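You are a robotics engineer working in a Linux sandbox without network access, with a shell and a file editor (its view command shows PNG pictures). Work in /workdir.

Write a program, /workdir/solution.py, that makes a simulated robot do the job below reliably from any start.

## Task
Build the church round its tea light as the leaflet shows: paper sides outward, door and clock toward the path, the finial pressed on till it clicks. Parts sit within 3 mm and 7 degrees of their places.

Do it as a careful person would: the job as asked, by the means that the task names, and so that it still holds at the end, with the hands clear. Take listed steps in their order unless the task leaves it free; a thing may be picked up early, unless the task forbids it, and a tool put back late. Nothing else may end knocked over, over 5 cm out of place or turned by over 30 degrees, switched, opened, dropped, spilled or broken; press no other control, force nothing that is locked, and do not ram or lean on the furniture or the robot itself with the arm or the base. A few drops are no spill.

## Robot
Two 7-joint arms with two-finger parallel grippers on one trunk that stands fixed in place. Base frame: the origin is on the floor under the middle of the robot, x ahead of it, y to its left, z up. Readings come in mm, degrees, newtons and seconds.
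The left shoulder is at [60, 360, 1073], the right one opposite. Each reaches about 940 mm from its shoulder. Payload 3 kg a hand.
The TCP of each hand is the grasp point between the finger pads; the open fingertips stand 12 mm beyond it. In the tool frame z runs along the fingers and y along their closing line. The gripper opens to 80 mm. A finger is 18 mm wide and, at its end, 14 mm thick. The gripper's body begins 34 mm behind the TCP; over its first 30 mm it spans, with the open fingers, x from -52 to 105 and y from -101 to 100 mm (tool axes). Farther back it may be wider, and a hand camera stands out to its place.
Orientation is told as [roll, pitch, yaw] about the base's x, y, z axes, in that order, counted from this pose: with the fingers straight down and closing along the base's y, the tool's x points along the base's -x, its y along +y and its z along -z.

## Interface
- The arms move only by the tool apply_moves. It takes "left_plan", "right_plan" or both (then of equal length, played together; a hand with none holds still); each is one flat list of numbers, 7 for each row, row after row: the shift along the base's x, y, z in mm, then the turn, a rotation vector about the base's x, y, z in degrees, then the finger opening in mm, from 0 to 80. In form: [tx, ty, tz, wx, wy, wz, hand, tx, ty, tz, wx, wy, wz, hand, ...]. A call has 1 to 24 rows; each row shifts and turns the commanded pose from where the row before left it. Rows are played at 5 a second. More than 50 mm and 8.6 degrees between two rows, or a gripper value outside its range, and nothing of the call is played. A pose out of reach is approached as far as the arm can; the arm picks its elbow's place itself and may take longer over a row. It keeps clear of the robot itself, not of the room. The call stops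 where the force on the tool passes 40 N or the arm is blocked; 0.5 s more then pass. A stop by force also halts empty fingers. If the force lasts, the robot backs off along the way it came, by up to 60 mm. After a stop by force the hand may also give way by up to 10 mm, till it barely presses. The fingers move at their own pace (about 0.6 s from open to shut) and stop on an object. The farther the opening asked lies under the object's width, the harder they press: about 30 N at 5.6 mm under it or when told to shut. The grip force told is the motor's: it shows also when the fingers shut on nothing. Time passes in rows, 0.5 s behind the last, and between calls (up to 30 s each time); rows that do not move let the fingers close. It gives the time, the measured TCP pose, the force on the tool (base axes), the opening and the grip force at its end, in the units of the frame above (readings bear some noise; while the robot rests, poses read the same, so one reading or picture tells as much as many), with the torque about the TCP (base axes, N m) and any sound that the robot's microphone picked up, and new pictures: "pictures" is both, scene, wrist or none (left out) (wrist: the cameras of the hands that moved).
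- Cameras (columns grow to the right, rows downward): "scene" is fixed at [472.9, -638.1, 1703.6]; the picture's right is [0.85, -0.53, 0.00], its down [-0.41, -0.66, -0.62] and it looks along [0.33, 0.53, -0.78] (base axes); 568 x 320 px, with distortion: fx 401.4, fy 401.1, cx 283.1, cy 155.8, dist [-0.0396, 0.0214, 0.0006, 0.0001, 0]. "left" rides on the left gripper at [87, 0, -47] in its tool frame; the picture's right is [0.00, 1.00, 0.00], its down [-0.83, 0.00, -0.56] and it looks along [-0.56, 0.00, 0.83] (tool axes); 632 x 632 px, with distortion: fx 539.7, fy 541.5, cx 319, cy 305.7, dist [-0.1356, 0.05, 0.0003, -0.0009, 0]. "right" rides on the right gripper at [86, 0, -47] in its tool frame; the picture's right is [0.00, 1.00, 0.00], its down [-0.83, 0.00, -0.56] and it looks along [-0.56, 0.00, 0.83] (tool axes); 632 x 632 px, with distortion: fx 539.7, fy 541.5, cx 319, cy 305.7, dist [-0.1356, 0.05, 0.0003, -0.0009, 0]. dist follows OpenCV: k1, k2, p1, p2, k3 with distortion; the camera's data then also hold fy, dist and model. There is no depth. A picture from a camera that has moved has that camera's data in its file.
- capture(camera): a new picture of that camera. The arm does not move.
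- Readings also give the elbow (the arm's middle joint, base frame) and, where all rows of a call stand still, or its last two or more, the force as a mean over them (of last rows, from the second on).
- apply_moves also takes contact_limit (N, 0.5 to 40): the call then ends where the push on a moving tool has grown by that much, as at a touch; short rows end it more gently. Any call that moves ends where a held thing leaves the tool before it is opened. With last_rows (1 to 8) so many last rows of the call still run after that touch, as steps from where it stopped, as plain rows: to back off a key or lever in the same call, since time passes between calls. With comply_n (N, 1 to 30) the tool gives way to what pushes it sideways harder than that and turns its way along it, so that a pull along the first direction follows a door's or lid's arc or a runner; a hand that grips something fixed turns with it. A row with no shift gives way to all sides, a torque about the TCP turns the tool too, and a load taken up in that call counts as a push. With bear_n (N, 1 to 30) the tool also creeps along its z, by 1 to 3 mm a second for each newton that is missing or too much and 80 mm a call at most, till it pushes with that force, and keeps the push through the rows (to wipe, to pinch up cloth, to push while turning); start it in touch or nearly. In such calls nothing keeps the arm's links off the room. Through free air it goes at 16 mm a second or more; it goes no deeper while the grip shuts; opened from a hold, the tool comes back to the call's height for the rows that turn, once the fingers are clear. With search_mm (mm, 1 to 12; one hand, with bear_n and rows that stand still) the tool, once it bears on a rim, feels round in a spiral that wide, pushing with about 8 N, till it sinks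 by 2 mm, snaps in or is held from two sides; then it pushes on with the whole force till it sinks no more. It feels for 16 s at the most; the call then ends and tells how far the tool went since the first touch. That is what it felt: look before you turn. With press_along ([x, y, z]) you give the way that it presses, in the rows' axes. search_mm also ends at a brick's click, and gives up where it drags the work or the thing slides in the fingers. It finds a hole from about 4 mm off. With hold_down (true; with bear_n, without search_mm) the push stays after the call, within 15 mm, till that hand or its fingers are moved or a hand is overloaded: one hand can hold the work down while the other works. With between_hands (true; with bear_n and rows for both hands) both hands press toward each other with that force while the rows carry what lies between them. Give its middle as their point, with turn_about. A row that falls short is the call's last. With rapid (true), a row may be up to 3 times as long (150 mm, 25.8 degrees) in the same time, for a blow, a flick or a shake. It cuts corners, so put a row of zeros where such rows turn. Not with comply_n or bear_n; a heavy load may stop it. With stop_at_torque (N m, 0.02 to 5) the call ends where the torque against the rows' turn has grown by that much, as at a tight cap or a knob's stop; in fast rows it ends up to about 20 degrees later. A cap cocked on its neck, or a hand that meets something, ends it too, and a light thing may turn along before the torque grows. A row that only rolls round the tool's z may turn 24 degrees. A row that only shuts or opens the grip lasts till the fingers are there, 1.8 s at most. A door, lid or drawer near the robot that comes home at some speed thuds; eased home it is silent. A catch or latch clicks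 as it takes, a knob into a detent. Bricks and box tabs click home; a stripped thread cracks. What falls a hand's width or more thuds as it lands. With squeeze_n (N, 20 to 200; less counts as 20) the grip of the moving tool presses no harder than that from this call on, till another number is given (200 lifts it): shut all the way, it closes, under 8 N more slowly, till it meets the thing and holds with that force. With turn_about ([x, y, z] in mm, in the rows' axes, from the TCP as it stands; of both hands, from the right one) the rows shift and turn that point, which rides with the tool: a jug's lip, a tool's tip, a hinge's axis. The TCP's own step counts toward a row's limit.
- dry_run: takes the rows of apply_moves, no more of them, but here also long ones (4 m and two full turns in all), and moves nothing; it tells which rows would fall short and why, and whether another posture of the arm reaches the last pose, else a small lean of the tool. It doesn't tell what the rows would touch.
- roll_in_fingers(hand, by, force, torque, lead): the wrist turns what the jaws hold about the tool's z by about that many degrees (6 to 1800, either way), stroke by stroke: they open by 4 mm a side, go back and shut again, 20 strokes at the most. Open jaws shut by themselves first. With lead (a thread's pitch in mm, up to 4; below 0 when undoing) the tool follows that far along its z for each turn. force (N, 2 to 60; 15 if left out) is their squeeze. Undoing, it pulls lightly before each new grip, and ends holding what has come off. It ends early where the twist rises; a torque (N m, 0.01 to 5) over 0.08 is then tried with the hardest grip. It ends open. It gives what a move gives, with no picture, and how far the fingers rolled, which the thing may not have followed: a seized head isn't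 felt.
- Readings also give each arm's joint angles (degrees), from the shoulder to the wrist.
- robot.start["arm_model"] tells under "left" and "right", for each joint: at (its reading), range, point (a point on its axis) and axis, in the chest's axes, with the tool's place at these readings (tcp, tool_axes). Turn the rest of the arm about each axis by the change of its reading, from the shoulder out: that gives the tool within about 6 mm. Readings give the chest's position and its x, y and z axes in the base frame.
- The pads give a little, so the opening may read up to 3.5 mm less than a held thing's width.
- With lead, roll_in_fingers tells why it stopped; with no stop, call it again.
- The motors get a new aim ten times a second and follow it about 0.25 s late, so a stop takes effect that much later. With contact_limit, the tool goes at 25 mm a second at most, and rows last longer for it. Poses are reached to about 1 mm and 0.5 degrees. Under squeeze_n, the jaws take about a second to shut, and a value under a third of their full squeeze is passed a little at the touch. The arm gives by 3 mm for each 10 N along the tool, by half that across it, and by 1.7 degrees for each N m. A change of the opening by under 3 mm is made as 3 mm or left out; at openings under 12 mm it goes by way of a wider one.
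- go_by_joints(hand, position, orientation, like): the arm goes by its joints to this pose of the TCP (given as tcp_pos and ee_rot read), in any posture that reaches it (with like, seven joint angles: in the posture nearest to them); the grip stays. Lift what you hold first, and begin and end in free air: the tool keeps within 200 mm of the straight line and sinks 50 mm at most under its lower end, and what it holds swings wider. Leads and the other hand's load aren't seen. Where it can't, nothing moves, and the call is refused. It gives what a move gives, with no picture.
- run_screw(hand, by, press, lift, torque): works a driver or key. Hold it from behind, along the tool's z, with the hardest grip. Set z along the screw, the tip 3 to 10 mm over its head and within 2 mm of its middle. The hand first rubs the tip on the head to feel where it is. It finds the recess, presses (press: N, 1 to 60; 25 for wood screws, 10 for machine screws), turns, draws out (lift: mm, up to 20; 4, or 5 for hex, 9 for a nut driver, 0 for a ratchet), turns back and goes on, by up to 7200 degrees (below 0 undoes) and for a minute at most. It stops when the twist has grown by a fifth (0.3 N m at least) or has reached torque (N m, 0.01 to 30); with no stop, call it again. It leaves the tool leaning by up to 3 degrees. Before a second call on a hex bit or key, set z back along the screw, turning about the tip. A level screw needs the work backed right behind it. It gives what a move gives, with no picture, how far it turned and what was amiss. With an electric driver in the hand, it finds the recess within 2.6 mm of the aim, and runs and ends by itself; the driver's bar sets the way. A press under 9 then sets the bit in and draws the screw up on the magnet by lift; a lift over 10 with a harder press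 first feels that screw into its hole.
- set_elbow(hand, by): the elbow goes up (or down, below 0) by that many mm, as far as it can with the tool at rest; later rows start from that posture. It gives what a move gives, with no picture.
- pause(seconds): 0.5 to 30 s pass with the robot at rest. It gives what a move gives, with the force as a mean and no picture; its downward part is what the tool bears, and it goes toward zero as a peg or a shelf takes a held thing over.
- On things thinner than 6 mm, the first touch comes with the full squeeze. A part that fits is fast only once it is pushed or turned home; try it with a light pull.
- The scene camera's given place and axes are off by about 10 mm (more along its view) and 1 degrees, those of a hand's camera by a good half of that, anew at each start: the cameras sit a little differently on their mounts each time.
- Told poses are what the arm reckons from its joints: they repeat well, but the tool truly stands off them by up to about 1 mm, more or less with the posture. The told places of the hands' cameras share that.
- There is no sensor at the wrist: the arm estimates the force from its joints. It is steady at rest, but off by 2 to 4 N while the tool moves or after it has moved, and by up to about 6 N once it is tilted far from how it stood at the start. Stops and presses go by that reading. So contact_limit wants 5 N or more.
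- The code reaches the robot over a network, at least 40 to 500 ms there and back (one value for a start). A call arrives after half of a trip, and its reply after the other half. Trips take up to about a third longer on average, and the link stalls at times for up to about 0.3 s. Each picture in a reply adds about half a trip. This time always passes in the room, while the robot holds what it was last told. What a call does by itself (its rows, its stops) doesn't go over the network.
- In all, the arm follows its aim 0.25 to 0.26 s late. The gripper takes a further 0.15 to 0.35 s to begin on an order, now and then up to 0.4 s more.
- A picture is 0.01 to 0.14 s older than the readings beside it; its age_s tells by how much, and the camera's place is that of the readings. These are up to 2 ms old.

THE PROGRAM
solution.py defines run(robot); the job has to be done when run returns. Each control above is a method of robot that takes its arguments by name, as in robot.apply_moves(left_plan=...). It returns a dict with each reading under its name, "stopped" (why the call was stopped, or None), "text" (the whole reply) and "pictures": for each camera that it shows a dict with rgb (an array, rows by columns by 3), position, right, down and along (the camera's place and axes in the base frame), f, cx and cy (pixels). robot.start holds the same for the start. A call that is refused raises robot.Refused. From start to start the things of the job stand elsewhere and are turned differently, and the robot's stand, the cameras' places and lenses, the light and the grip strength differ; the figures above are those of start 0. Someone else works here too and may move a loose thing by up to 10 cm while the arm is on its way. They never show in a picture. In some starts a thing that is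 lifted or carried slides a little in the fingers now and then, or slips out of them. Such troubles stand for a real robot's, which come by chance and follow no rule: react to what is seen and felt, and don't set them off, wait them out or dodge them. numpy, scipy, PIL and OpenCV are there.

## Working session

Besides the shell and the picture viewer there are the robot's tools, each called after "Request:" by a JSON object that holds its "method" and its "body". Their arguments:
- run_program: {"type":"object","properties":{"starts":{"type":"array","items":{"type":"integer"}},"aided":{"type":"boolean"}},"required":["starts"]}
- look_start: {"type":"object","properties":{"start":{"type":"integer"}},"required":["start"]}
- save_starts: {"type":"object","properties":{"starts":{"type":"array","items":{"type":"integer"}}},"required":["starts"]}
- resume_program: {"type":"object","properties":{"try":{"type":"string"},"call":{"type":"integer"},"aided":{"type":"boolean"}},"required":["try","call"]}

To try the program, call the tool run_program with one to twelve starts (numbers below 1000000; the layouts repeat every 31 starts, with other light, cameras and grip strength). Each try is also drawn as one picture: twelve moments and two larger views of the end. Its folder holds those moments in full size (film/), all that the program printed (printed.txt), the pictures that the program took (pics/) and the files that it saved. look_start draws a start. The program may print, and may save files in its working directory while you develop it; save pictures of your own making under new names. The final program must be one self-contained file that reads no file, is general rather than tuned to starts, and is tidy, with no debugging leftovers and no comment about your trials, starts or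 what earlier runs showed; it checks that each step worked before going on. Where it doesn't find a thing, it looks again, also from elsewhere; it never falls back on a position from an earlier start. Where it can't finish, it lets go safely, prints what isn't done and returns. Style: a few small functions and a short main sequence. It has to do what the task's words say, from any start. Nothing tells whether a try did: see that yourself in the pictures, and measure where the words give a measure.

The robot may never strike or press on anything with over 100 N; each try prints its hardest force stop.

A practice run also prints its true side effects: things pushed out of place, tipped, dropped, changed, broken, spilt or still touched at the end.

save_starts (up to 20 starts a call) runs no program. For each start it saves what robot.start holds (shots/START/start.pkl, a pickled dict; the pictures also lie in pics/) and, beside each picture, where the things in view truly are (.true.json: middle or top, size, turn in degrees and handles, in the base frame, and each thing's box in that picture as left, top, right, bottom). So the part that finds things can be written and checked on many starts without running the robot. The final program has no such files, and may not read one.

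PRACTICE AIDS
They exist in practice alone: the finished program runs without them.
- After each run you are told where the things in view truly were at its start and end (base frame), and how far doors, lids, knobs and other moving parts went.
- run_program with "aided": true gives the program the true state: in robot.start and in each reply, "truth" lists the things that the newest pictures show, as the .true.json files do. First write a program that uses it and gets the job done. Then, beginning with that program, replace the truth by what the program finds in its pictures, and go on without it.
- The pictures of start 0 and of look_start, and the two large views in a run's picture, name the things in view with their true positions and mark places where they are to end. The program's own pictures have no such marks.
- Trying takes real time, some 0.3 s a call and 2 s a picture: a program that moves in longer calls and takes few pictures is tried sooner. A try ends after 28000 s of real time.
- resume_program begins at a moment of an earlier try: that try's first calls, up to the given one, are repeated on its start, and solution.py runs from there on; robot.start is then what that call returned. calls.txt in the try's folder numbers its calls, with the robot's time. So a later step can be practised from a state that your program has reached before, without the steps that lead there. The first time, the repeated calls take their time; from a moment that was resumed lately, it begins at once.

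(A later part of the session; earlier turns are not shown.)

Request:
{"method": "run_program", "body": {"starts": [210,211,212,213,214,215,216,217,218,219,220,221]}}

```text
start 210: the program ran to its end; ended at 938 s after 551 calls; force stops 0; side effects: none; picture: runs/035_start210/film.png
truly, at the start (base frame, mm): church base middle [652.0, -32.0, 951.0], turned -90.0 degrees; battery tea light middle [576.0, -201.0, 928.0], turned -52.0 degrees; window wall middle [609.0, 250.0, 949.0], turned -113.0 degrees; window wall middle [648.0, 233.0, 949.0], turned -113.0 degrees; red door gable middle [686.0, 217.0, 975.0], turned -113.0 degrees; blue window gable middle [725.0, 200.0, 975.0], turned -113.0 degrees; church roof middle [794.0, -227.0, 955.0], turned 62.0 degrees; clock block middle [639.0, -269.0, 929.0], turned 126.0 degrees; belfry middle [553.0, -334.0, 934.0], turned -108.0 degrees; spire middle [657.0, -388.0, 941.0], turned -171.0 degrees; snowy tree middle [755.0, 389.0, 957.0], turned 79.0 degrees; snowy tree middle [845.0, 314.0, 957.0], turned 14.0 degrees; finial middle [758.0, -457.0, 919.0], turned 28.0 degrees; wall holder middle [667.0, 225.0, 919.0], turned -113.0 degrees; red mailer right inner wall middle [533.0, 474.0, 911.0], turned to 0.0 degrees (shut 90.0, open 0.0); leaflet middle [1028.0, -14.0, 1043.0], turned -74.0 degrees
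truly, at the end (base frame, mm): church base middle [652.0, -32.0, 951.0], turned -90.0 degrees; window wall middle [651.0, -80.0, 963.0], turned 0.0 degrees; red door gable middle [599.0, -31.0, 989.0], turned -90.0 degrees; church roof middle [652.0, -31.0, 1040.0], turned -90.0 degrees; clock block middle [627.0, -32.0, 1097.0], turned -90.0 degrees; belfry middle [627.0, -32.0, 1132.0], turned -90.0 degrees; spire middle [627.0, -32.0, 1179.0], turned 0.0 degrees; snowy tree middle [622.0, -129.0, 970.0], turned 138.0 degrees; snowy tree middle [621.0, 66.0, 970.0], turned -92.0 degrees; finial middle [627.0, -32.0, 1218.0], turned -45.0 degrees; red mailer front wall middle [325.0, 558.0, 911.0], turned to 0.0 degrees (shut 90.0, open 0.0); red mailer right front ear middle [409.0, 475.0, 911.0], turned to -0.0 degrees (shut 90.0, open 0.0); red mailer middle [387.0, 620.0, 911.0], turned -45.0 degrees; red mailer right outer wall middle [480.0, 527.0, 911.0], turned to -0.0 degrees (shut 90.0, open 0.0); red mailer left front ear middle [241.0, 643.0, 911.0], turned to -0.0 degrees (shut 90.0, open 0.0); red mailer right wall top middle [507.0, 500.0, 911.0], turned to 0.0 degrees (shut 90.0, open 0.0)
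truly, parts that move: red mailer right inner wall turns from 90 (shut) to 0 (open) degrees: 0 at the start, 0 to 0 on the way, 0 at the end; red mailer right wall top turns from 90 (shut) to 0 (open) degrees: 0 at the start, 0 to 0 on the way, 0 at the end; red mailer front wall turns from 90 (shut) to 0 (open) degrees: 0 at the start, 0 to 0 on the way, 0 at the end; red mailer right front ear turns from 90 (shut) to 0 (open) degrees: -0 at the start, -0 to -0 on the way, -0 at the end; red mailer right outer wall turns from 90 (shut) to 0 (open) degrees: -0 at the start, -0 to -0 on the way, -0 at the end; red mailer right back ear turns from 90 (shut) to 0 (open) degrees: 0 at the start, 0 to 0 on the way, 0 at the end; red mailer left front ear turns from 90 (shut) to 0 (open) degrees: -0 at the start, -0 to -0 on the way, -0 at the end

start 211: the program ran to its end; ended at 1007 s after 564 calls; force stops 0; side effects: none; picture: runs/035_start211/film.png
truly, at the start (base frame, mm): church base middle [652.0, -32.0, 951.0], turned -90.0 degrees; battery tea light middle [546.0, -193.0, 928.0], turned -98.0 degrees; window wall middle [600.0, 218.0, 949.0], turned -102.0 degrees; window wall middle [641.0, 209.0, 949.0], turned -102.0 degrees; red door gable middle [682.0, 201.0, 975.0], turned -102.0 degrees; blue window gable middle [723.0, 192.0, 975.0], turned -102.0 degrees; church roof middle [718.0, -226.0, 955.0], turned -77.0 degrees; clock block middle [589.0, -276.0, 929.0], turned -74.0 degrees; belfry middle [597.0, -359.0, 934.0], turned -102.0 degrees; spire middle [661.0, -399.0, 941.0], turned 9.0 degrees; snowy tree middle [711.0, 356.0, 957.0], turned -68.0 degrees; snowy tree middle [780.0, 107.0, 957.0], turned -25.0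 degrees; finial middle [792.0, -351.0, 919.0], turned 77.0 degrees; wall holder middle [661.0, 205.0, 919.0], turned -102.0 degrees; house ornament middle [551.0, 354.0, 919.0], turned -40.0 degrees; red mailer right inner wall middle [533.0, 474.0, 911.0], turned to 0.0 degrees (shut 90.0, open 0.0)
truly, at the end (base frame, mm): church base middle [652.0, -32.0, 951.0], turned -90.0 degrees; window wall middle [652.0, -80.0, 963.0], turned 0.0 degrees; red door gable middle [600.0, -32.0, 989.0], turned -90.0 degrees; church roof middle [651.0, -31.0, 1040.0], turned -90.0 degrees; clock block middle [627.0, -32.0, 1097.0], turned -90.0 degrees; belfry middle [627.0, -31.0, 1132.0], turned -89.0 degrees; spire middle [626.0, -31.0, 1179.0], turned -179.0 degrees; snowy tree middle [622.0, -130.0, 970.0], turned -8.0 degrees; snowy tree middle [622.0, 66.0, 970.0], turned -22.0 degrees; finial middle [626.0, -31.0, 1218.0], turned -146.0 degrees; red mailer front wall middle [325.0, 558.0, 911.0], turned to 0.0 degrees (shut 90.0, open 0.0); red mailer right front ear middle [409.0, 475.0, 911.0], turned to -0.0 degrees (shut 90.0, open 0.0); red mailer middle [387.0, 620.0, 911.0], turned -45.0 degrees; red mailer right outer wall middle [480.0, 527.0, 911.0], turned to -0.0 degrees (shut 90.0, open 0.0); red mailer left front ear middle [241.0, 643.0, 911.0], turned to -0.0 degrees (shut 90.0, open 0.0); red mailer right wall top middle [507.0, 500.0, 911.0], turned to 0.0 degrees (shut 90.0, open 0.0)
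truly, parts that move: red mailer right inner wall turns from 90 (shut) to 0 (open) degrees: 0 at the start, 0 to 0 on the way, 0 at the end; red mailer front wall turns from 90 (shut) to 0 (open) degrees: 0 at the start, 0 to 0 on the way, 0 at the end; red mailer right front ear turns from 90 (shut) to 0 (open) degrees: -0 at the start, -0 to -0 on the way, -0 at the end; red mailer right back ear turns from 90 (shut) to 0 (open) degrees: 0 at the start, 0 to 0 on the way, 0 at the end; red mailer right outer wall turns from 90 (shut) to 0 (open) degrees: -0 at the start, -0 to -0 on the way, -0 at the end; red mailer left front ear turns from 90 (shut) to 0 (open) degrees: -0 at the start, -0 to -0 on the way, -0 at the end; red mailer right wall top turns from 90 (shut) to 0 (open) degrees: 0 at the start, 0 to 0 on the way, 0 at the end

start 212: the program ran to its end; ended at 1014 s after 538 calls; force stops 0; side effects: none; picture: runs/035_start212/film.png
truly, at the start (base frame, mm): church base middle [652.0, -32.0, 951.0], turned -90.0 degrees; battery tea light middle [558.0, -196.0, 928.0], turned -140.0 degrees; window wall middle [653.0, 182.0, 949.0], turned -101.0 degrees; window wall middle [694.0, 173.0, 949.0], turned -101.0 degrees; red door gable middle [735.0, 165.0, 975.0], turned -101.0 degrees; blue window gable middle [776.0, 157.0, 975.0], turned -101.0 degrees; church roof middle [695.0, -247.0, 955.0], turned -115.0 degrees; clock block middle [597.0, -313.0, 929.0], turned -92.0 degrees; belfry middle [650.0, -382.0, 934.0], turned 47.0 degrees; spire middle [856.0, -408.0, 941.0], turned 151.0 degrees; snowy tree middle [573.0, 244.0, 957.0], turned -26.0 degrees; snowy tree middle [708.0, 363.0, 957.0], turned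 -128.0 degrees; finial middle [767.0, -380.0, 919.0], turned 88.0 degrees; wall holder middle [714.0, 169.0, 919.0], turned -101.0 degrees; house ornament middle [552.0, 354.0, 919.0], turned -40.0 degrees; red mailer right inner wall middle [533.0, 474.0, 911.0], turned to 0.0 degrees (shut 90.0, open 0.0)
truly, at the end (base frame, mm): church base middle [652.0, -32.0, 951.0], turned -90.0 degrees; window wall middle [652.0, -80.0, 963.0], turned 0.0 degrees; red door gable middle [600.0, -32.0, 989.0], turned -90.0 degrees; church roof middle [653.0, -32.0, 1040.0], turned -90.0 degrees; clock block middle [628.0, -32.0, 1097.0], turned -90.0 degrees; belfry middle [628.0, -31.0, 1132.0], turned 179.0 degrees; spire middle [627.0, -32.0, 1179.0], turned 89.0 degrees; snowy tree middle [622.0, -130.0, 970.0], turned -132.0 degrees; snowy tree middle [622.0, 66.0, 970.0], turned 127.0 degrees; finial middle [627.0, -32.0, 1218.0], turned -161.0 degrees; red mailer front wall middle [325.0, 558.0, 911.0], turned to 0.0 degrees (shut 90.0, open 0.0); red mailer right front ear middle [410.0, 475.0, 911.0], turned to -0.0 degrees (shut 90.0, open 0.0); red mailer middle [387.0, 620.0, 911.0], turned -45.0 degrees; red mailer right outer wall middle [480.0, 526.0, 911.0], turned to -0.0 degrees (shut 90.0, open 0.0); red mailer left front ear middle [242.0, 643.0, 911.0], turned to -0.0 degrees (shut 90.0, open 0.0); red mailer right wall top middle [507.0, 500.0, 911.0], turned to 0.0 degrees (shut 90.0, open 0.0)
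truly, parts that move: red mailer right inner wall turns from 90 (shut) to 0 (open) degrees: 0 at the start, 0 to 0 on the way, 0 at the end; red mailer front wall turns from 90 (shut) to 0 (open) degrees: 0 at the start, 0 to 0 on the way, 0 at the end; red mailer left front ear turns from 90 (shut) to 0 (open) degrees: -0 at the start, -0 to -0 on the way, -0 at the end; red mailer right front ear turns from 90 (shut) to 0 (open) degrees: -0 at the start, -0 to -0 on the way, -0 at the end; red mailer right outer wall turns from 90 (shut) to 0 (open) degrees: -0 at the start, -0 to -0 on the way, -0 at the end; red mailer right wall top turns from 90 (shut) to 0 (open) degrees: 0 at the start, 0 to 0 on the way, 0 at the end

start 213: the program ran to its end; ended at 939 s after 527 calls; force stops 0; side effects: none; picture: runs/035_start213/film.png
truly, at the start (base frame, mm): church base middle [652.0, -32.0, 951.0], turned -90.0 degrees; battery tea light middle [860.0, -389.0, 928.0], turned -19.0 degrees; window wall middle [602.0, 184.0, 949.0], turned -98.0 degrees; window wall middle [643.0, 178.0, 949.0], turned -98.0 degrees; red door gable middle [685.0, 172.0, 975.0], turned -98.0 degrees; blue window gable middle [726.0, 166.0, 975.0], turned -98.0 degrees; church roof middle [730.0, -267.0, 955.0], turned -60.0 degrees; clock block middle [640.0, -339.0, 929.0], turned -53.0 degrees; belfry middle [570.0, -303.0, 934.0], turned -118.0 degrees; spire middle [581.0, -231.0, 941.0], turned -112.0 degrees; snowy tree middle [743.0, 384.0, 957.0], turned -17.0 degrees; snowy tree middle [817.0, 250.0, 957.0], turned -40.0 degrees; finial middle [665.0, -418.0, 919.0], turned -114.0 degrees; wall holder middle [664.0, 175.0, 919.0], turned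 -98.0 degrees; house ornament middle [552.0, 354.0, 919.0], turned -40.0 degrees
truly, at the end (base frame, mm): church base middle [652.0, -32.0, 951.0], turned -90.0 degrees; window wall middle [652.0, -80.0, 963.0], turned 0.0 degrees; window wall middle [652.0, 17.0, 963.0], turned -180.0 degrees; red door gable middle [600.0, -32.0, 989.0], turned -90.0 degrees; church roof middle [652.0, -31.0, 1040.0], turned -90.0 degrees; clock block middle [627.0, -32.0, 1097.0], turned -90.0 degrees; belfry middle [627.0, -32.0, 1132.0], turned 0.0 degrees; spire middle [628.0, -31.0, 1179.0], turned 90.0 degrees; snowy tree middle [622.0, -130.0, 970.0], turned 44.0 degrees; snowy tree middle [622.0, 66.0, 970.0], turned -146.0 degrees; finial middle [628.0, -31.0, 1218.0], turned -132.0 degrees; red mailer right front ear middle [410.0, 475.0, 911.0], turned to -0.0 degrees (shut 90.0, open 0.0); red mailer right inner wall middle [533.0, 474.0, 911.0], turned to 0.0 degrees (shut 90.0, open 0.0)
truly, parts that move: red mailer right inner wall turns from 90 (shut) to 0 (open) degrees: 0 at the start, 0 to 0 on the way, 0 at the end; red mailer right front ear turns from 90 (shut) to 0 (open) degrees: -0 at the start, -0 to -0 on the way, -0 at the end; red mailer front wall turns from 90 (shut) to 0 (open) degrees: 0 at the start, 0 to 0 on the way, 0 at the end; red mailer right outer wall turns from 90 (shut) to 0 (open) degrees: -0 at the start, -0 to -0 on the way, -0 at the end

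start 214: the program ran to its end; ended at 937 s after 641 calls; force stops 0; side effects: none; picture: runs/035_start214/film.png
truly, at the start (base frame, mm): church base middle [652.0, -32.0, 951.0], turned -90.0 degrees; battery tea light middle [720.0, -242.0, 928.0], turned -26.0 degrees; window wall middle [595.0, 180.0, 949.0], turned -81.0 degrees; window wall middle [637.0, 186.0, 949.0], turned -81.0 degrees; red door gable middle [678.0, 193.0, 975.0], turned -81.0 degrees; blue window gable middle [720.0, 199.0, 975.0], turned -81.0 degrees; church roof middle [835.0, -314.0, 955.0], turned -140.0 degrees; clock block middle [596.0, -247.0, 929.0], turned 114.0 degrees; belfry middle [642.0, -354.0, 934.0], turned -104.0 degrees; spire middle [721.0, -355.0, 941.0], turned -138.0 degrees; snowy tree middle [700.0, 359.0, 957.0], turned -62.0 degrees; snowy tree middle [780.0, 373.0, 957.0], turned -96.0 degrees; finial middle [686.0, -313.0, 919.0], turned 95.0 degrees; wall holder middle [658.0, 190.0, 919.0], turned -81.0 degrees; house ornament middle [552.0, 354.0, 919.0], turned -40.0 degrees; glitter tin middle [620.0, 422.0, 919.0], turned -45.0 degrees
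truly, at the end (base frame, mm): church base middle [652.0, -32.0, 951.0], turned -90.0 degrees; window wall middle [652.0, -80.0, 963.0], turned 0.0 degrees; red door gable middle [600.0, -32.0, 989.0], turned -90.0 degrees; church roof middle [652.0, -32.0, 1040.0], turned -90.0 degrees; clock block middle [627.0, -32.0, 1097.0], turned -90.0 degrees; belfry middle [627.0, -32.0, 1132.0], turned -90.0 degrees; spire middle [627.0, -32.0, 1179.0], turned 91.0 degrees; snowy tree middle [622.0, -130.0, 970.0], turned -6.0 degrees; snowy tree middle [621.0, 66.0, 970.0], turned 150.0 degrees; finial middle [627.0, -32.0, 1218.0], turned -144.0 degrees; red mailer front wall middle [325.0, 558.0, 911.0], turned to 0.0 degrees (shut 90.0, open 0.0); red mailer right front ear middle [410.0, 475.0, 911.0], turned to -0.0 degrees (shut 90.0, open 0.0); red mailer middle [387.0, 620.0, 911.0], turned -45.0 degrees; red mailer right outer wall middle [480.0, 526.0, 911.0], turned to -0.0 degrees (shut 90.0, open 0.0); red mailer left front ear middle [242.0, 643.0, 911.0], turned to -0.0 degrees (shut 90.0, open 0.0); red mailer right wall top middle [507.0, 500.0, 911.0], turned to 0.0 degrees (shut 90.0, open 0.0)
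truly, parts that move: red mailer front wall turns from 90 (shut) to 0 (open) degrees: 0 at the start, 0 to 0 on the way, 0 at the end; red mailer right front ear turns from 90 (shut) to 0 (open) degrees: -0 at the start, -0 to -0 on the way, -0 at the end; red mailer right inner wall turns from 90 (shut) to 0 (open) degrees: 0 at the start, 0 to 0 on the way, 0 at the end; red mailer left outer wall turns from 90 (shut) to 0 (open) degrees: -0 at the start, -0 to -0 on the way, -0 at the end; red mailer right outer wall turns from 90 (shut) to 0 (open) degrees: -0 at the start, -0 to -0 on the way, -0 at the end; red mailer left front ear turns from 90 (shut) to 0 (open) degrees: -0 at the start, -0 to -0 on the way, -0 at the end; red mailer right wall top turns from 90 (shut) to 0 (open) degrees: 0 at the start, 0 to 0 on the way, 0 at the end

start 215: the program ran to its end; ended at 883 s after 556 calls; force stops 0; side effects: none; picture: runs/035_start215/film.png
truly, at the start (base frame, mm): church base middle [652.0, -32.0, 951.0], turned -90.0 degrees; battery tea light middle [546.0, -271.0, 928.0], turned 78.0 degrees; window wall middle [601.0, 199.0, 949.0], turned -111.0 degrees; window wall middle [640.0, 184.0, 949.0], turned -111.0 degrees; red door gable middle [679.0, 169.0, 975.0], turned -111.0 degrees; blue window gable middle [719.0, 154.0, 975.0], turned -111.0 degrees; church roof middle [705.0, -244.0, 955.0], turned -90.0 degrees; clock block middle [865.0, -323.0, 929.0], turned 171.0 degrees; belfry middle [676.0, -400.0, 934.0], turned -6.0 degrees; spire middle [861.0, -421.0, 941.0], turned 139.0 degrees; snowy tree middle [674.0, 355.0, 957.0], turned 100.0 degrees; snowy tree middle [747.0, 272.0, 957.0], turned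 -72.0 degrees; finial middle [774.0, -453.0, 919.0], turned -158.0 degrees; wall holder middle [660.0, 177.0, 919.0], turned -111.0 degrees; red mailer right inner wall middle [533.0, 474.0, 911.0], turned to 0.0 degrees (shut 90.0, open 0.0); red mailer right wall top middle [507.0, 500.0, 911.0], turned to 0.0 degrees (shut 90.0, open 0.0)
truly, at the end (base frame, mm): church base middle [652.0, -32.0, 951.0], turned -90.0 degrees; window wall middle [652.0, -80.0, 963.0], turned 0.0 degrees; red door gable middle [600.0, -32.0, 989.0], turned -90.0 degrees; church roof middle [652.0, -32.0, 1040.0], turned -90.0 degrees; clock block middle [627.0, -31.0, 1097.0], turned -90.0 degrees; belfry middle [627.0, -31.0, 1132.0], turned -90.0 degrees; spire middle [627.0, -32.0, 1179.0], turned 180.0 degrees; snowy tree middle [622.0, -130.0, 970.0], turned 166.0 degrees; snowy tree middle [622.0, 67.0, 970.0], turned -162.0 degrees; finial middle [627.0, -32.0, 1218.0], turned -140.0 degrees; red mailer front wall middle [325.0, 558.0, 911.0], turned to 0.0 degrees (shut 90.0, open 0.0); red mailer right front ear middle [409.0, 475.0, 911.0], turned to -0.0 degrees (shut 90.0, open 0.0); red mailer middle [387.0, 620.0, 911.0], turned -45.0 degrees; red mailer right outer wall middle [480.0, 527.0, 911.0], turned to -0.0 degrees (shut 90.0, open 0.0); red mailer right wall top middle [507.0, 500.0, 911.0], turned to 0.0 degrees (shut 90.0, open 0.0); red mailer back wall middle [449.0, 683.0, 911.0], turned to -0.0 degrees (shut 90.0, open 0.0)
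truly, parts that move: red mailer right inner wall turns from 90 (shut) to 0 (open) degrees: 0 at the start, 0 to 0 on the way, 0 at the end; red mailer right wall top turns from 90 (shut) to 0 (open) degrees: 0 at the start, 0 to 0 on the way, 0 at the end; red mailer right outer wall turns from 90 (shut) to 0 (open) degrees: -0 at the start, -0 to -0 on the way, -0 at the end; red mailer right back ear turns from 90 (shut) to 0 (open) degrees: 0 at the start, 0 to 0 on the way, 0 at the end; red mailer back wall turns from 90 (shut) to 0 (open) degrees: -0 at the start, -0 to -0 on the way, -0 at the end; red mailer front wall turns from 90 (shut) to 0 (open) degrees: 0 at the start, 0 to 0 on the way, 0 at the end; red mailer right front ear turns from 90 (shut) to 0 (open) degrees: -0 at the start, -0 to -0 on the way, -0 at the end; red mailer right lid wing turns from 90 (shut) to 0 (open) degrees: 0 at the start, 0 to 0 on the way, 0 at the end

start 216: the program ran to its end; ended at 836 s after 564 calls; force stops 0; side effects: none; picture: runs/035_start216/film.png
truly, at the start (base frame, mm): church base middle [652.0, -32.0, 951.0], turned -90.0 degrees; battery tea light middle [545.0, -192.0, 928.0], turned -35.0 degrees; window wall middle [593.0, 185.0, 949.0], turned -94.0 degrees; window wall middle [635.0, 182.0, 949.0], turned -94.0 degrees; red door gable middle [677.0, 179.0, 975.0], turned -94.0 degrees; blue window gable middle [719.0, 176.0, 975.0], turned -94.0 degrees; church roof middle [706.0, -241.0, 955.0], turned -82.0 degrees; clock block middle [842.0, -375.0, 929.0], turned 180.0 degrees; belfry middle [549.0, -292.0, 934.0], turned 70.0 degrees; spire middle [766.0, -476.0, 941.0], turned -160.0 degrees; snowy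 tree middle [798.0, 273.0, 957.0], turned -13.0 degrees; snowy tree middle [726.0, 328.0, 957.0], turned 77.0 degrees; finial middle [637.0, -341.0, 919.0], turned 135.0 degrees; wall holder middle [656.0, 180.0, 919.0], turned -94.0 degrees; house ornament middle [551.0, 354.0, 919.0], turned -40.0 degrees
truly, at the end (base frame, mm): church base middle [652.0, -32.0, 951.0], turned -90.0 degrees; window wall middle [651.0, -80.0, 963.0], turned 0.0 degrees; red door gable middle [600.0, -31.0, 989.0], turned -90.0 degrees; church roof middle [652.0, -31.0, 1040.0], turned -90.0 degrees; clock block middle [627.0, -32.0, 1097.0], turned -90.0 degrees; belfry middle [627.0, -32.0, 1132.0], turned 0.0 degrees; spire middle [627.0, -33.0, 1179.0], turned 90.0 degrees; snowy tree middle [622.0, 67.0, 970.0], turned -117.0 degrees; snowy tree middle [622.0, -129.0, 970.0], turned 137.0 degrees; finial middle [627.0, -33.0, 1218.0], turned -156.0 degrees; red mailer front wall middle [325.0, 558.0, 911.0], turned to 0.0 degrees (shut 90.0, open 0.0); red mailer right front ear middle [409.0, 475.0, 911.0], turned to -0.0 degrees (shut 90.0, open 0.0); red mailer right outer wall middle [480.0, 527.0, 911.0], turned to -0.0 degrees (shut 90.0, open 0.0); red mailer right wall top middle [507.0, 500.0, 911.0], turned to 0.0 degrees (shut 90.0, open 0.0); red mailer right inner wall middle [533.0, 474.0, 911.0], turned to 0.0 degrees (shut 90.0, open 0.0); red mailer right back ear middle [532.0, 598.0, 911.0], turned to 0.0 degrees (shut 90.0, open 0.0)
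truly, parts that move: red mailer front wall turns from 90 (shut) to 0 (open) degrees: 0 at the start, 0 to 0 on the way, 0 at the end; red mailer right front ear turns from 90 (shut) to 0 (open) degrees: -0 at the start, -0 to -0 on the way, -0 at the end; red mailer right outer wall turns from 90 (shut) to 0 (open) degrees: -0 at the start, -0 to -0 on the way, -0 at the end; red mailer right wall top turns from 90 (shut) to 0 (open) degrees: 0 at the start, 0 to 0 on the way, 0 at the end; red mailer right inner wall turns from 90 (shut) to 0 (open) degrees: 0 at the start, 0 to 0 on the way, 0 at the end; red mailer right back ear turns from 90 (shut) to 0 (open) degrees: 0 at the start, 0 to 0 on the way, 0 at the end

start 217: the program did not end by itself; ended at 394 s after 226 calls; force stops 0; side effects: none; picture: runs/035_start217/film.png
truly, at the start (base frame, mm): church base middle [652.0, -32.0, 951.0], turned -90.0 degrees; battery tea light middle [562.0, -196.0, 928.0], turned 26.0 degrees; window wall middle [598.0, 233.0, 949.0], turned -115.0 degrees; window wall middle [636.0, 215.0, 949.0], turned -115.0 degrees; red door gable middle [674.0, 197.0, 975.0], turned -115.0 degrees; blue window gable middle [712.0, 179.0, 975.0], turned -115.0 degrees; church roof middle [705.0, -244.0, 955.0], turned -90.0 degrees; clock block middle [766.0, -364.0, 929.0], turned 34.0 degrees; belfry middle [632.0, -359.0, 934.0], turned 50.0 degrees; spire middle [896.0, -335.0, 941.0], turned -126.0 degrees; snowy tree middle [682.0, 354.0, 957.0], turned 13.0 degrees; snowy tree middle [753.0, 300.0, 957.0], turned 166.0 degrees; finial middle [818.0, -333.0, 919.0], turned -25.0 degrees; wall holder middle [655.0, 206.0, 919.0], turned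 -115.0 degrees; house ornament middle [552.0, 354.0, 919.0], turned -40.0 degrees; glitter tin middle [620.0, 422.0, 919.0], turned -45.0 degrees
truly, at the end (base frame, mm): church base middle [652.0, -32.0, 951.0], turned -90.0 degrees; battery tea light middle [652.0, -32.0, 941.0], turned -80.0 degrees; window wall middle [647.0, -81.0, 978.0], turned -86.0 degrees; window wall middle [636.0, 215.0, 949.0], turned -115.0 degrees; red door gable middle [674.0, 197.0, 975.0], turned -115.0 degrees; blue window gable middle [712.0, 179.0, 975.0], turned -115.0 degrees; church roof middle [705.0, -244.0, 955.0], turned -90.0 degrees; clock block middle [766.0, -364.0, 929.0], turned 34.0 degrees; belfry middle [632.0, -359.0, 934.0], turned 50.0 degrees; spire middle [896.0, -335.0, 941.0], turned -126.0 degrees; snowy tree middle [682.0, 354.0, 957.0], turned 13.0 degrees; snowy tree middle [753.0, 300.0, 957.0], turned 166.0 degrees; finial middle [818.0, -333.0, 919.0], turned -25.0 degrees; red mailer front wall middle [325.0, 558.0, 911.0], turned to 0.0 degrees (shut 90.0, open 0.0); red mailer right front ear middle [410.0, 475.0, 911.0], turned to -0.0 degrees (shut 90.0, open 0.0); red mailer middle [387.0, 620.0, 911.0], turned -45.0 degrees
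truly, parts that move: red mailer right front ear turns from 90 (shut) to 0 (open) degrees: -0 at the start, -0 to -0 on the way, -0 at the end; red mailer back wall turns from 90 (shut) to 0 (open) degrees: -0 at the start, -0 to -0 on the way, -0 at the end; red mailer front wall turns from 90 (shut) to 0 (open) degrees: 0 at the start, 0 to 0 on the way, 0 at the end; red mailer right inner wall turns from 90 (shut) to 0 (open) degrees: 0 at the start, 0 to 0 on the way, 0 at the end; red mailer right outer wall turns from 90 (shut) to 0 (open) degrees: -0 at the start, -0 to -0 on the way, -0 at the end

start 218: the program ran to its end; ended at 879 s after 542 calls; force stops 0; side effects: none; picture: runs/035_start218/film.png
truly, at the start (base frame, mm): church base middle [652.0, -32.0, 951.0], turned -90.0 degrees; battery tea light middle [574.0, -212.0, 928.0], turned -55.0 degrees; window wall middle [595.0, 201.0, 949.0], turned -105.0 degrees; window wall middle [636.0, 190.0, 949.0], turned -105.0 degrees; red door gable middle [676.0, 179.0, 975.0], turned -105.0 degrees; blue window gable middle [717.0, 169.0, 975.0], turned -105.0 degrees; church roof middle [705.0, -244.0, 955.0], turned -90.0 degrees; clock block middle [603.0, -293.0, 929.0], turned -56.0 degrees; belfry middle [848.0, -354.0, 934.0], turned 95.0 degrees; spire middle [662.0, -385.0, 941.0], turned -133.0 degrees; snowy tree middle [690.0, 370.0, 957.0], turned 101.0 degrees; snowy tree middle [847.0, 113.0, 957.0], turned -171.0 degrees; finial middle [776.0, -450.0, 919.0], turned 138.0 degrees; wall holder middle [656.0, 185.0, 919.0], turned -105.0 degrees; house ornament middle [552.0, 354.0, 919.0], turned -40.0 degrees; glitter tin middle [620.0, 422.0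, 919.0], turned -45.0 degrees
truly, at the end (base frame, mm): church base middle [652.0, -32.0, 951.0], turned -90.0 degrees; window wall middle [652.0, -80.0, 963.0], turned 0.0 degrees; red door gable middle [600.0, -31.0, 989.0], turned -90.0 degrees; church roof middle [652.0, -32.0, 1040.0], turned -90.0 degrees; clock block middle [627.0, -31.0, 1097.0], turned -91.0 degrees; belfry middle [627.0, -32.0, 1132.0], turned -91.0 degrees; spire middle [627.0, -32.0, 1179.0], turned 90.0 degrees; snowy tree middle [622.0, -130.0, 970.0], turned -18.0 degrees; snowy tree middle [622.0, 66.0, 970.0], turned 86.0 degrees; finial middle [627.0, -32.0, 1218.0], turned -147.0 degrees; red mailer front wall middle [325.0, 558.0, 911.0], turned to 0.0 degrees (shut 90.0, open 0.0); red mailer right front ear middle [410.0, 475.0, 911.0], turned to -0.0 degrees (shut 90.0, open 0.0); red mailer middle [387.0, 620.0, 911.0], turned -45.0 degrees; red mailer left front ear middle [242.0, 643.0, 911.0], turned to -0.0 degrees (shut 90.0, open 0.0); red mailer right outer wall middle [480.0, 526.0, 911.0], turned to -0.0 degrees (shut 90.0, open 0.0); red mailer left outer wall middle [293.0, 714.0, 911.0], turned to -0.0 degrees (shut 90.0, open 0.0)
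truly, parts that move: red mailer front wall turns from 90 (shut) to 0 (open) degrees: 0 at the start, 0 to 0 on the way, 0 at the end; red mailer right front ear turns from 90 (shut) to 0 (open) degrees: -0 at the start, -0 to -0 on the way, -0 at the end; red mailer right inner wall turns from 90 (shut) to 0 (open) degrees: 0 at the start, 0 to 0 on the way, 0 at the end; red mailer right outer wall turns from 90 (shut) to 0 (open) degrees: -0 at the start, -0 to -0 on the way, -0 at the end; red mailer left front ear turns from 90 (shut) to 0 (open) degrees: -0 at the start, -0 to -0 on the way, -0 at the end; red mailer left outer wall turns from 90 (shut) to 0 (open) degrees: -0 at the start, -0 to -0 on the way, -0 at the end

start 219: the program ran to its end; ended at 790 s after 523 calls; force stops 0; side effects: none; picture: runs/035_start219/film.png
truly, at the start (base frame, mm): church base middle [652.0, -32.0, 951.0], turned -90.0 degrees; battery tea light middle [707.0, -376.0, 928.0], turned 99.0 degrees; window wall middle [593.0, 177.0, 949.0], turned -93.0 degrees; window wall middle [635.0, 175.0, 949.0], turned -93.0 degrees; red door gable middle [677.0, 173.0, 975.0], turned -93.0 degrees; blue window gable middle [719.0, 171.0, 975.0], turned -93.0 degrees; church roof middle [748.0, -209.0, 955.0], turned -71.0 degrees; clock block middle [559.0, -210.0, 929.0], turned -61.0 degrees; belfry middle [575.0, -285.0, 934.0], turned 117.0 degrees; spire middle [660.0, -320.0, 941.0], turned 104.0 degrees; snowy tree middle [796.0, 113.0, 957.0], turned -48.0 degrees; snowy tree middle [755.0, 278.0, 957.0], turned -147.0 degrees; finial middle [816.0, -359.0, 919.0], turned -12.0 degrees; wall holder middle [656.0, 174.0, 919.0],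 turned -93.0 degrees; house ornament middle [552.0, 354.0, 919.0], turned -40.0 degrees
truly, at the end (base frame, mm): church base middle [652.0, -32.0, 951.0], turned -90.0 degrees; window wall middle [651.0, -80.0, 963.0], turned 0.0 degrees; red door gable middle [600.0, -32.0, 989.0], turned -90.0 degrees; church roof middle [651.0, -32.0, 1040.0], turned -90.0 degrees; clock block middle [626.0, -31.0, 1097.0], turned -90.0 degrees; belfry middle [626.0, -31.0, 1132.0], turned 0.0 degrees; spire middle [625.0, -31.0, 1179.0], turned -90.0 degrees; snowy tree middle [622.0, 67.0, 970.0], turned -108.0 degrees; snowy tree middle [622.0, -130.0, 970.0], turned -86.0 degrees; finial middle [625.0, -31.0, 1218.0], turned -49.0 degrees; red mailer front wall middle [325.0, 558.0, 911.0], turned to 0.0 degrees (shut 90.0, open 0.0); red mailer right front ear middle [410.0, 475.0, 911.0], turned to -0.0 degrees (shut 90.0, open 0.0); red mailer middle [387.0, 620.0, 911.0], turned -45.0 degrees; red mailer left front ear middle [242.0, 643.0, 911.0], turned to -0.0 degrees (shut 90.0, open 0.0); red mailer right outer wall middle [480.0, 526.0, 911.0], turned to -0.0 degrees (shut 90.0, open 0.0); red mailer right wall top middle [507.0, 500.0, 911.0], turned to 0.0 degrees (shut 90.0, open 0.0)
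truly, parts that move: red mailer front wall turns from 90 (shut) to 0 (open) degrees: 0 at the start, 0 to 0 on the way, 0 at the end; red mailer right front ear turns from 90 (shut) to 0 (open) degrees: -0 at the start, -0 to -0 on the way, -0 at the end; red mailer right inner wall turns from 90 (shut) to 0 (open) degrees: 0 at the start, 0 to 0 on the way, 0 at the end; red mailer left front ear turns from 90 (shut) to 0 (open) degrees: -0 at the start, -0 to -0 on the way, -0 at the end; red mailer right outer wall turns from 90 (shut) to 0 (open) degrees: -0 at the start, -0 to -0 on the way, -0 at the end; red mailer right wall top turns from 90 (shut) to 0 (open) degrees: 0 at the start, 0 to 0 on the way, 0 at the end

start 220: the program ran to its end; ended at 811 s after 534 calls; force stops 0; side effects: none; picture: runs/035_start220/film.png
truly, at the start (base frame, mm): church base middle [652.0, -32.0, 951.0], turned -90.0 degrees; battery tea light middle [743.0, -458.0, 928.0], turned 88.0 degrees; window wall middle [591.0, 185.0, 949.0], turned -90.0 degrees; window wall middle [633.0, 185.0, 949.0], turned -90.0 degrees; red door gable middle [675.0, 185.0, 975.0], turned -90.0 degrees; blue window gable middle [717.0, 185.0, 975.0], turned -90.0 degrees; church roof middle [728.0, -244.0, 955.0], turned -81.0 degrees; clock block middle [587.0, -275.0, 929.0], turned -82.0 degrees; belfry middle [595.0, -345.0, 934.0], turned -95.0 degrees; spire middle [820.0, -399.0, 941.0], turned 42.0 degrees; snowy tree middle [791.0, 114.0, 957.0], turned -77.0 degrees; finial middle [662.0, -444.0, 919.0], turned -178.0 degrees; wall holder middle [654.0, 185.0, 919.0], turned -90.0 degrees; house ornament middle [552.0, 354.0, 919.0], turned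 -40.0 degrees; leaflet middle [1025.0, -17.0, 1043.0], turned -100.0 degrees
truly, at the end (base frame, mm): church base middle [652.0, -32.0, 951.0], turned -90.0 degrees; window wall middle [652.0, -80.0, 963.0], turned 0.0 degrees; red door gable middle [600.0, -32.0, 989.0], turned -90.0 degrees; church roof middle [652.0, -32.0, 1040.0], turned -90.0 degrees; clock block middle [627.0, -32.0, 1097.0], turned -90.0 degrees; belfry middle [627.0, -32.0, 1132.0], turned 180.0 degrees; spire middle [627.0, -33.0, 1179.0], turned 90.0 degrees; snowy tree middle [621.0, -130.0, 970.0], turned -164.0 degrees; snowy tree middle [622.0, 66.0, 970.0], turned -78.0 degrees; finial middle [627.0, -33.0, 1218.0], turned -49.0 degrees; red mailer front wall middle [325.0, 558.0, 911.0], turned to 0.0 degrees (shut 90.0, open 0.0); red mailer right front ear middle [410.0, 475.0, 911.0], turned to -0.0 degrees (shut 90.0, open 0.0); red mailer middle [387.0, 620.0, 911.0], turned -45.0 degrees; red mailer right outer wall middle [480.0, 526.0, 911.0], turned to -0.0 degrees (shut 90.0, open 0.0); red mailer left front ear middle [242.0, 643.0, 911.0], turned to -0.0 degrees (shut 90.0, open 0.0); red mailer right wall top middle [507.0, 500.0, 911.0], turned to 0.0 degrees (shut 90.0, open 0.0)
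truly, parts that move: red mailer front wall turns from 90 (shut) to 0 (open) degrees: 0 at the start, 0 to 0 on the way, 0 at the end; red mailer right front ear turns from 90 (shut) to 0 (open) degrees: -0 at the start, -0 to -0 on the way, -0 at the end; red mailer right outer wall turns from 90 (shut) to 0 (open) degrees: -0 at the start, -0 to -0 on the way, -0 at the end; red mailer right inner wall turns from 90 (shut) to 0 (open) degrees: 0 at the start, 0 to 0 on the way, 0 at the end; red mailer left front ear turns from 90 (shut) to 0 (open) degrees: -0 at the start, -0 to -0 on the way, -0 at the end; red mailer right back ear turns from 90 (shut) to 0 (open) degrees: 0 at the start, 0 to 0 on the way, 0 at the end; red mailer right wall top turns from 90 (shut) to 0 (open) degrees: 0 at the start, 0 to 0 on the way, 0 at the end

start 221: the program ran to its end; ended at 1010 s after 640 calls; force stops 0; side effects: none; picture: runs/035_start221/film.png
truly, at the start (base frame, mm): church base middle [652.0, -32.0, 951.0], turned -90.0 degrees; battery tea light middle [582.0, -202.0, 928.0], turned -49.0 degrees; window wall middle [643.0, 187.0, 949.0], turned -108.0 degrees; window wall middle [683.0, 174.0, 949.0], turned -108.0 degrees; red door gable middle [723.0, 161.0, 975.0], turned -108.0 degrees; blue window gable middle [763.0, 149.0, 975.0], turned -108.0 degrees; church roof middle [718.0, -230.0, 955.0], turned -99.0 degrees; clock block middle [587.0, -302.0, 929.0], turned -80.0 degrees; belfry middle [662.0, -355.0, 934.0], turned -83.0 degrees; spire middle [880.0, -378.0, 941.0], turned -8.0 degrees; snowy tree middle [667.0, 355.0, 957.0], turned -79.0 degrees; snowy tree middle [891.0, 266.0, 957.0], turned -152.0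 degrees; finial middle [726.0, -422.0, 919.0], turned 10.0 degrees; wall holder middle [703.0, 168.0, 919.0], turned -108.0 degrees; house ornament middle [552.0, 354.0, 919.0], turned -40.0 degrees
truly, at the end (base frame, mm): church base middle [652.0, -32.0, 951.0], turned -90.0 degrees; window wall middle [651.0, -80.0, 963.0], turned 0.0 degrees; red door gable middle [600.0, -32.0, 989.0], turned -90.0 degrees; church roof middle [653.0, -32.0, 1040.0], turned -90.0 degrees; clock block middle [628.0, -32.0, 1097.0], turned -90.0 degrees; belfry middle [627.0, -32.0, 1132.0], turned 90.0 degrees; spire middle [627.0, -32.0, 1179.0], turned 0.0 degrees; snowy tree middle [622.0, -130.0, 970.0], turned 162.0 degrees; snowy tree middle [621.0, 66.0, 970.0], turned 102.0 degrees; finial middle [627.0, -32.0, 1218.0], turned -48.0 degrees; red mailer right inner wall middle [533.0, 474.0, 911.0], turned to 0.0 degrees (shut 90.0, open 0.0)
truly, parts that move: red mailer right inner wall turns from 90 (shut) to 0 (open) degrees: 0 at the start, 0 to 0 on the way, 0 at the end; red mailer front wall turns from 90 (shut) to 0 (open) degrees: 0 at the start, 0 to 0 on the way, 0 at the end; red mailer right outer wall turns from 90 (shut) to 0 (open) degrees: -0 at the start, -0 to -0 on the way, -0 at the end; red mailer right wall top turns from 90 (shut) to 0 (open) degrees: 0 at the start, 0 to 0 on the way, 0 at the end; red mailer right front ear turns from 90 (shut) to 0 (open) degrees: -0 at the start, -0 to -0 on the way, -0 at the end
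```

```bash
cd /workdir; ls runs/035_start217; cat runs/035_start217/printed.txt | tail -30; tail -40 runs/035_start217/calls.txt | cut -c1-220; for s in 210 211 212 213 214 215 216 218 219 220 221; do echo $s: $(cat runs/035_start$s/printed.txt | head -3); done
```

```text
calls.txt
film
film.png
pics
printed.txt
solution.py
187 329.7 s go_by_joints
188 330.7 s apply_moves
189 334.4 s go_by_joints
190 336.3 s go_by_joints
191 338.9 s go_by_joints
192 340.4 s apply_moves
193 342.8 s go_by_joints
194 344.5 s go_by_joints
195 346.4 s go_by_joints
196 347.3 s go_by_joints
197 348.3 s apply_moves
198 349.7 s apply_moves
199 350.9 s apply_moves
200 353.0 s apply_moves
201 354.5 s go_by_joints
202 355.2 s go_by_joints
203 356.2 s apply_moves
204 359.0 s apply_moves
205 361.3 s go_by_joints
206 363.1 s go_by_joints
207 365.0 s go_by_joints
208 366.0 s apply_moves
209 367.7 s apply_moves
210 370.2 s go_by_joints
211 370.9 s go_by_joints
212 371.9 s apply_moves
213 373.5 s apply_moves
214 375.9 s go_by_joints
215 378.0 s go_by_joints
216 380.1 s go_by_joints
217 381.1 s apply_moves
218 382.5 s apply_moves
219 384.3 s go_by_joints
220 385.9 s go_by_joints
221 386.8 s apply_moves
222 388.0 s apply_moves
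223 390.3 s go_by_joints
224 392.2 s go_by_joints
225 392.9 s go_by_joints
226 393.9 s apply_moves
210:
211:
212:
213:
214:
215:
216:
218:
219:
220:
221:
```

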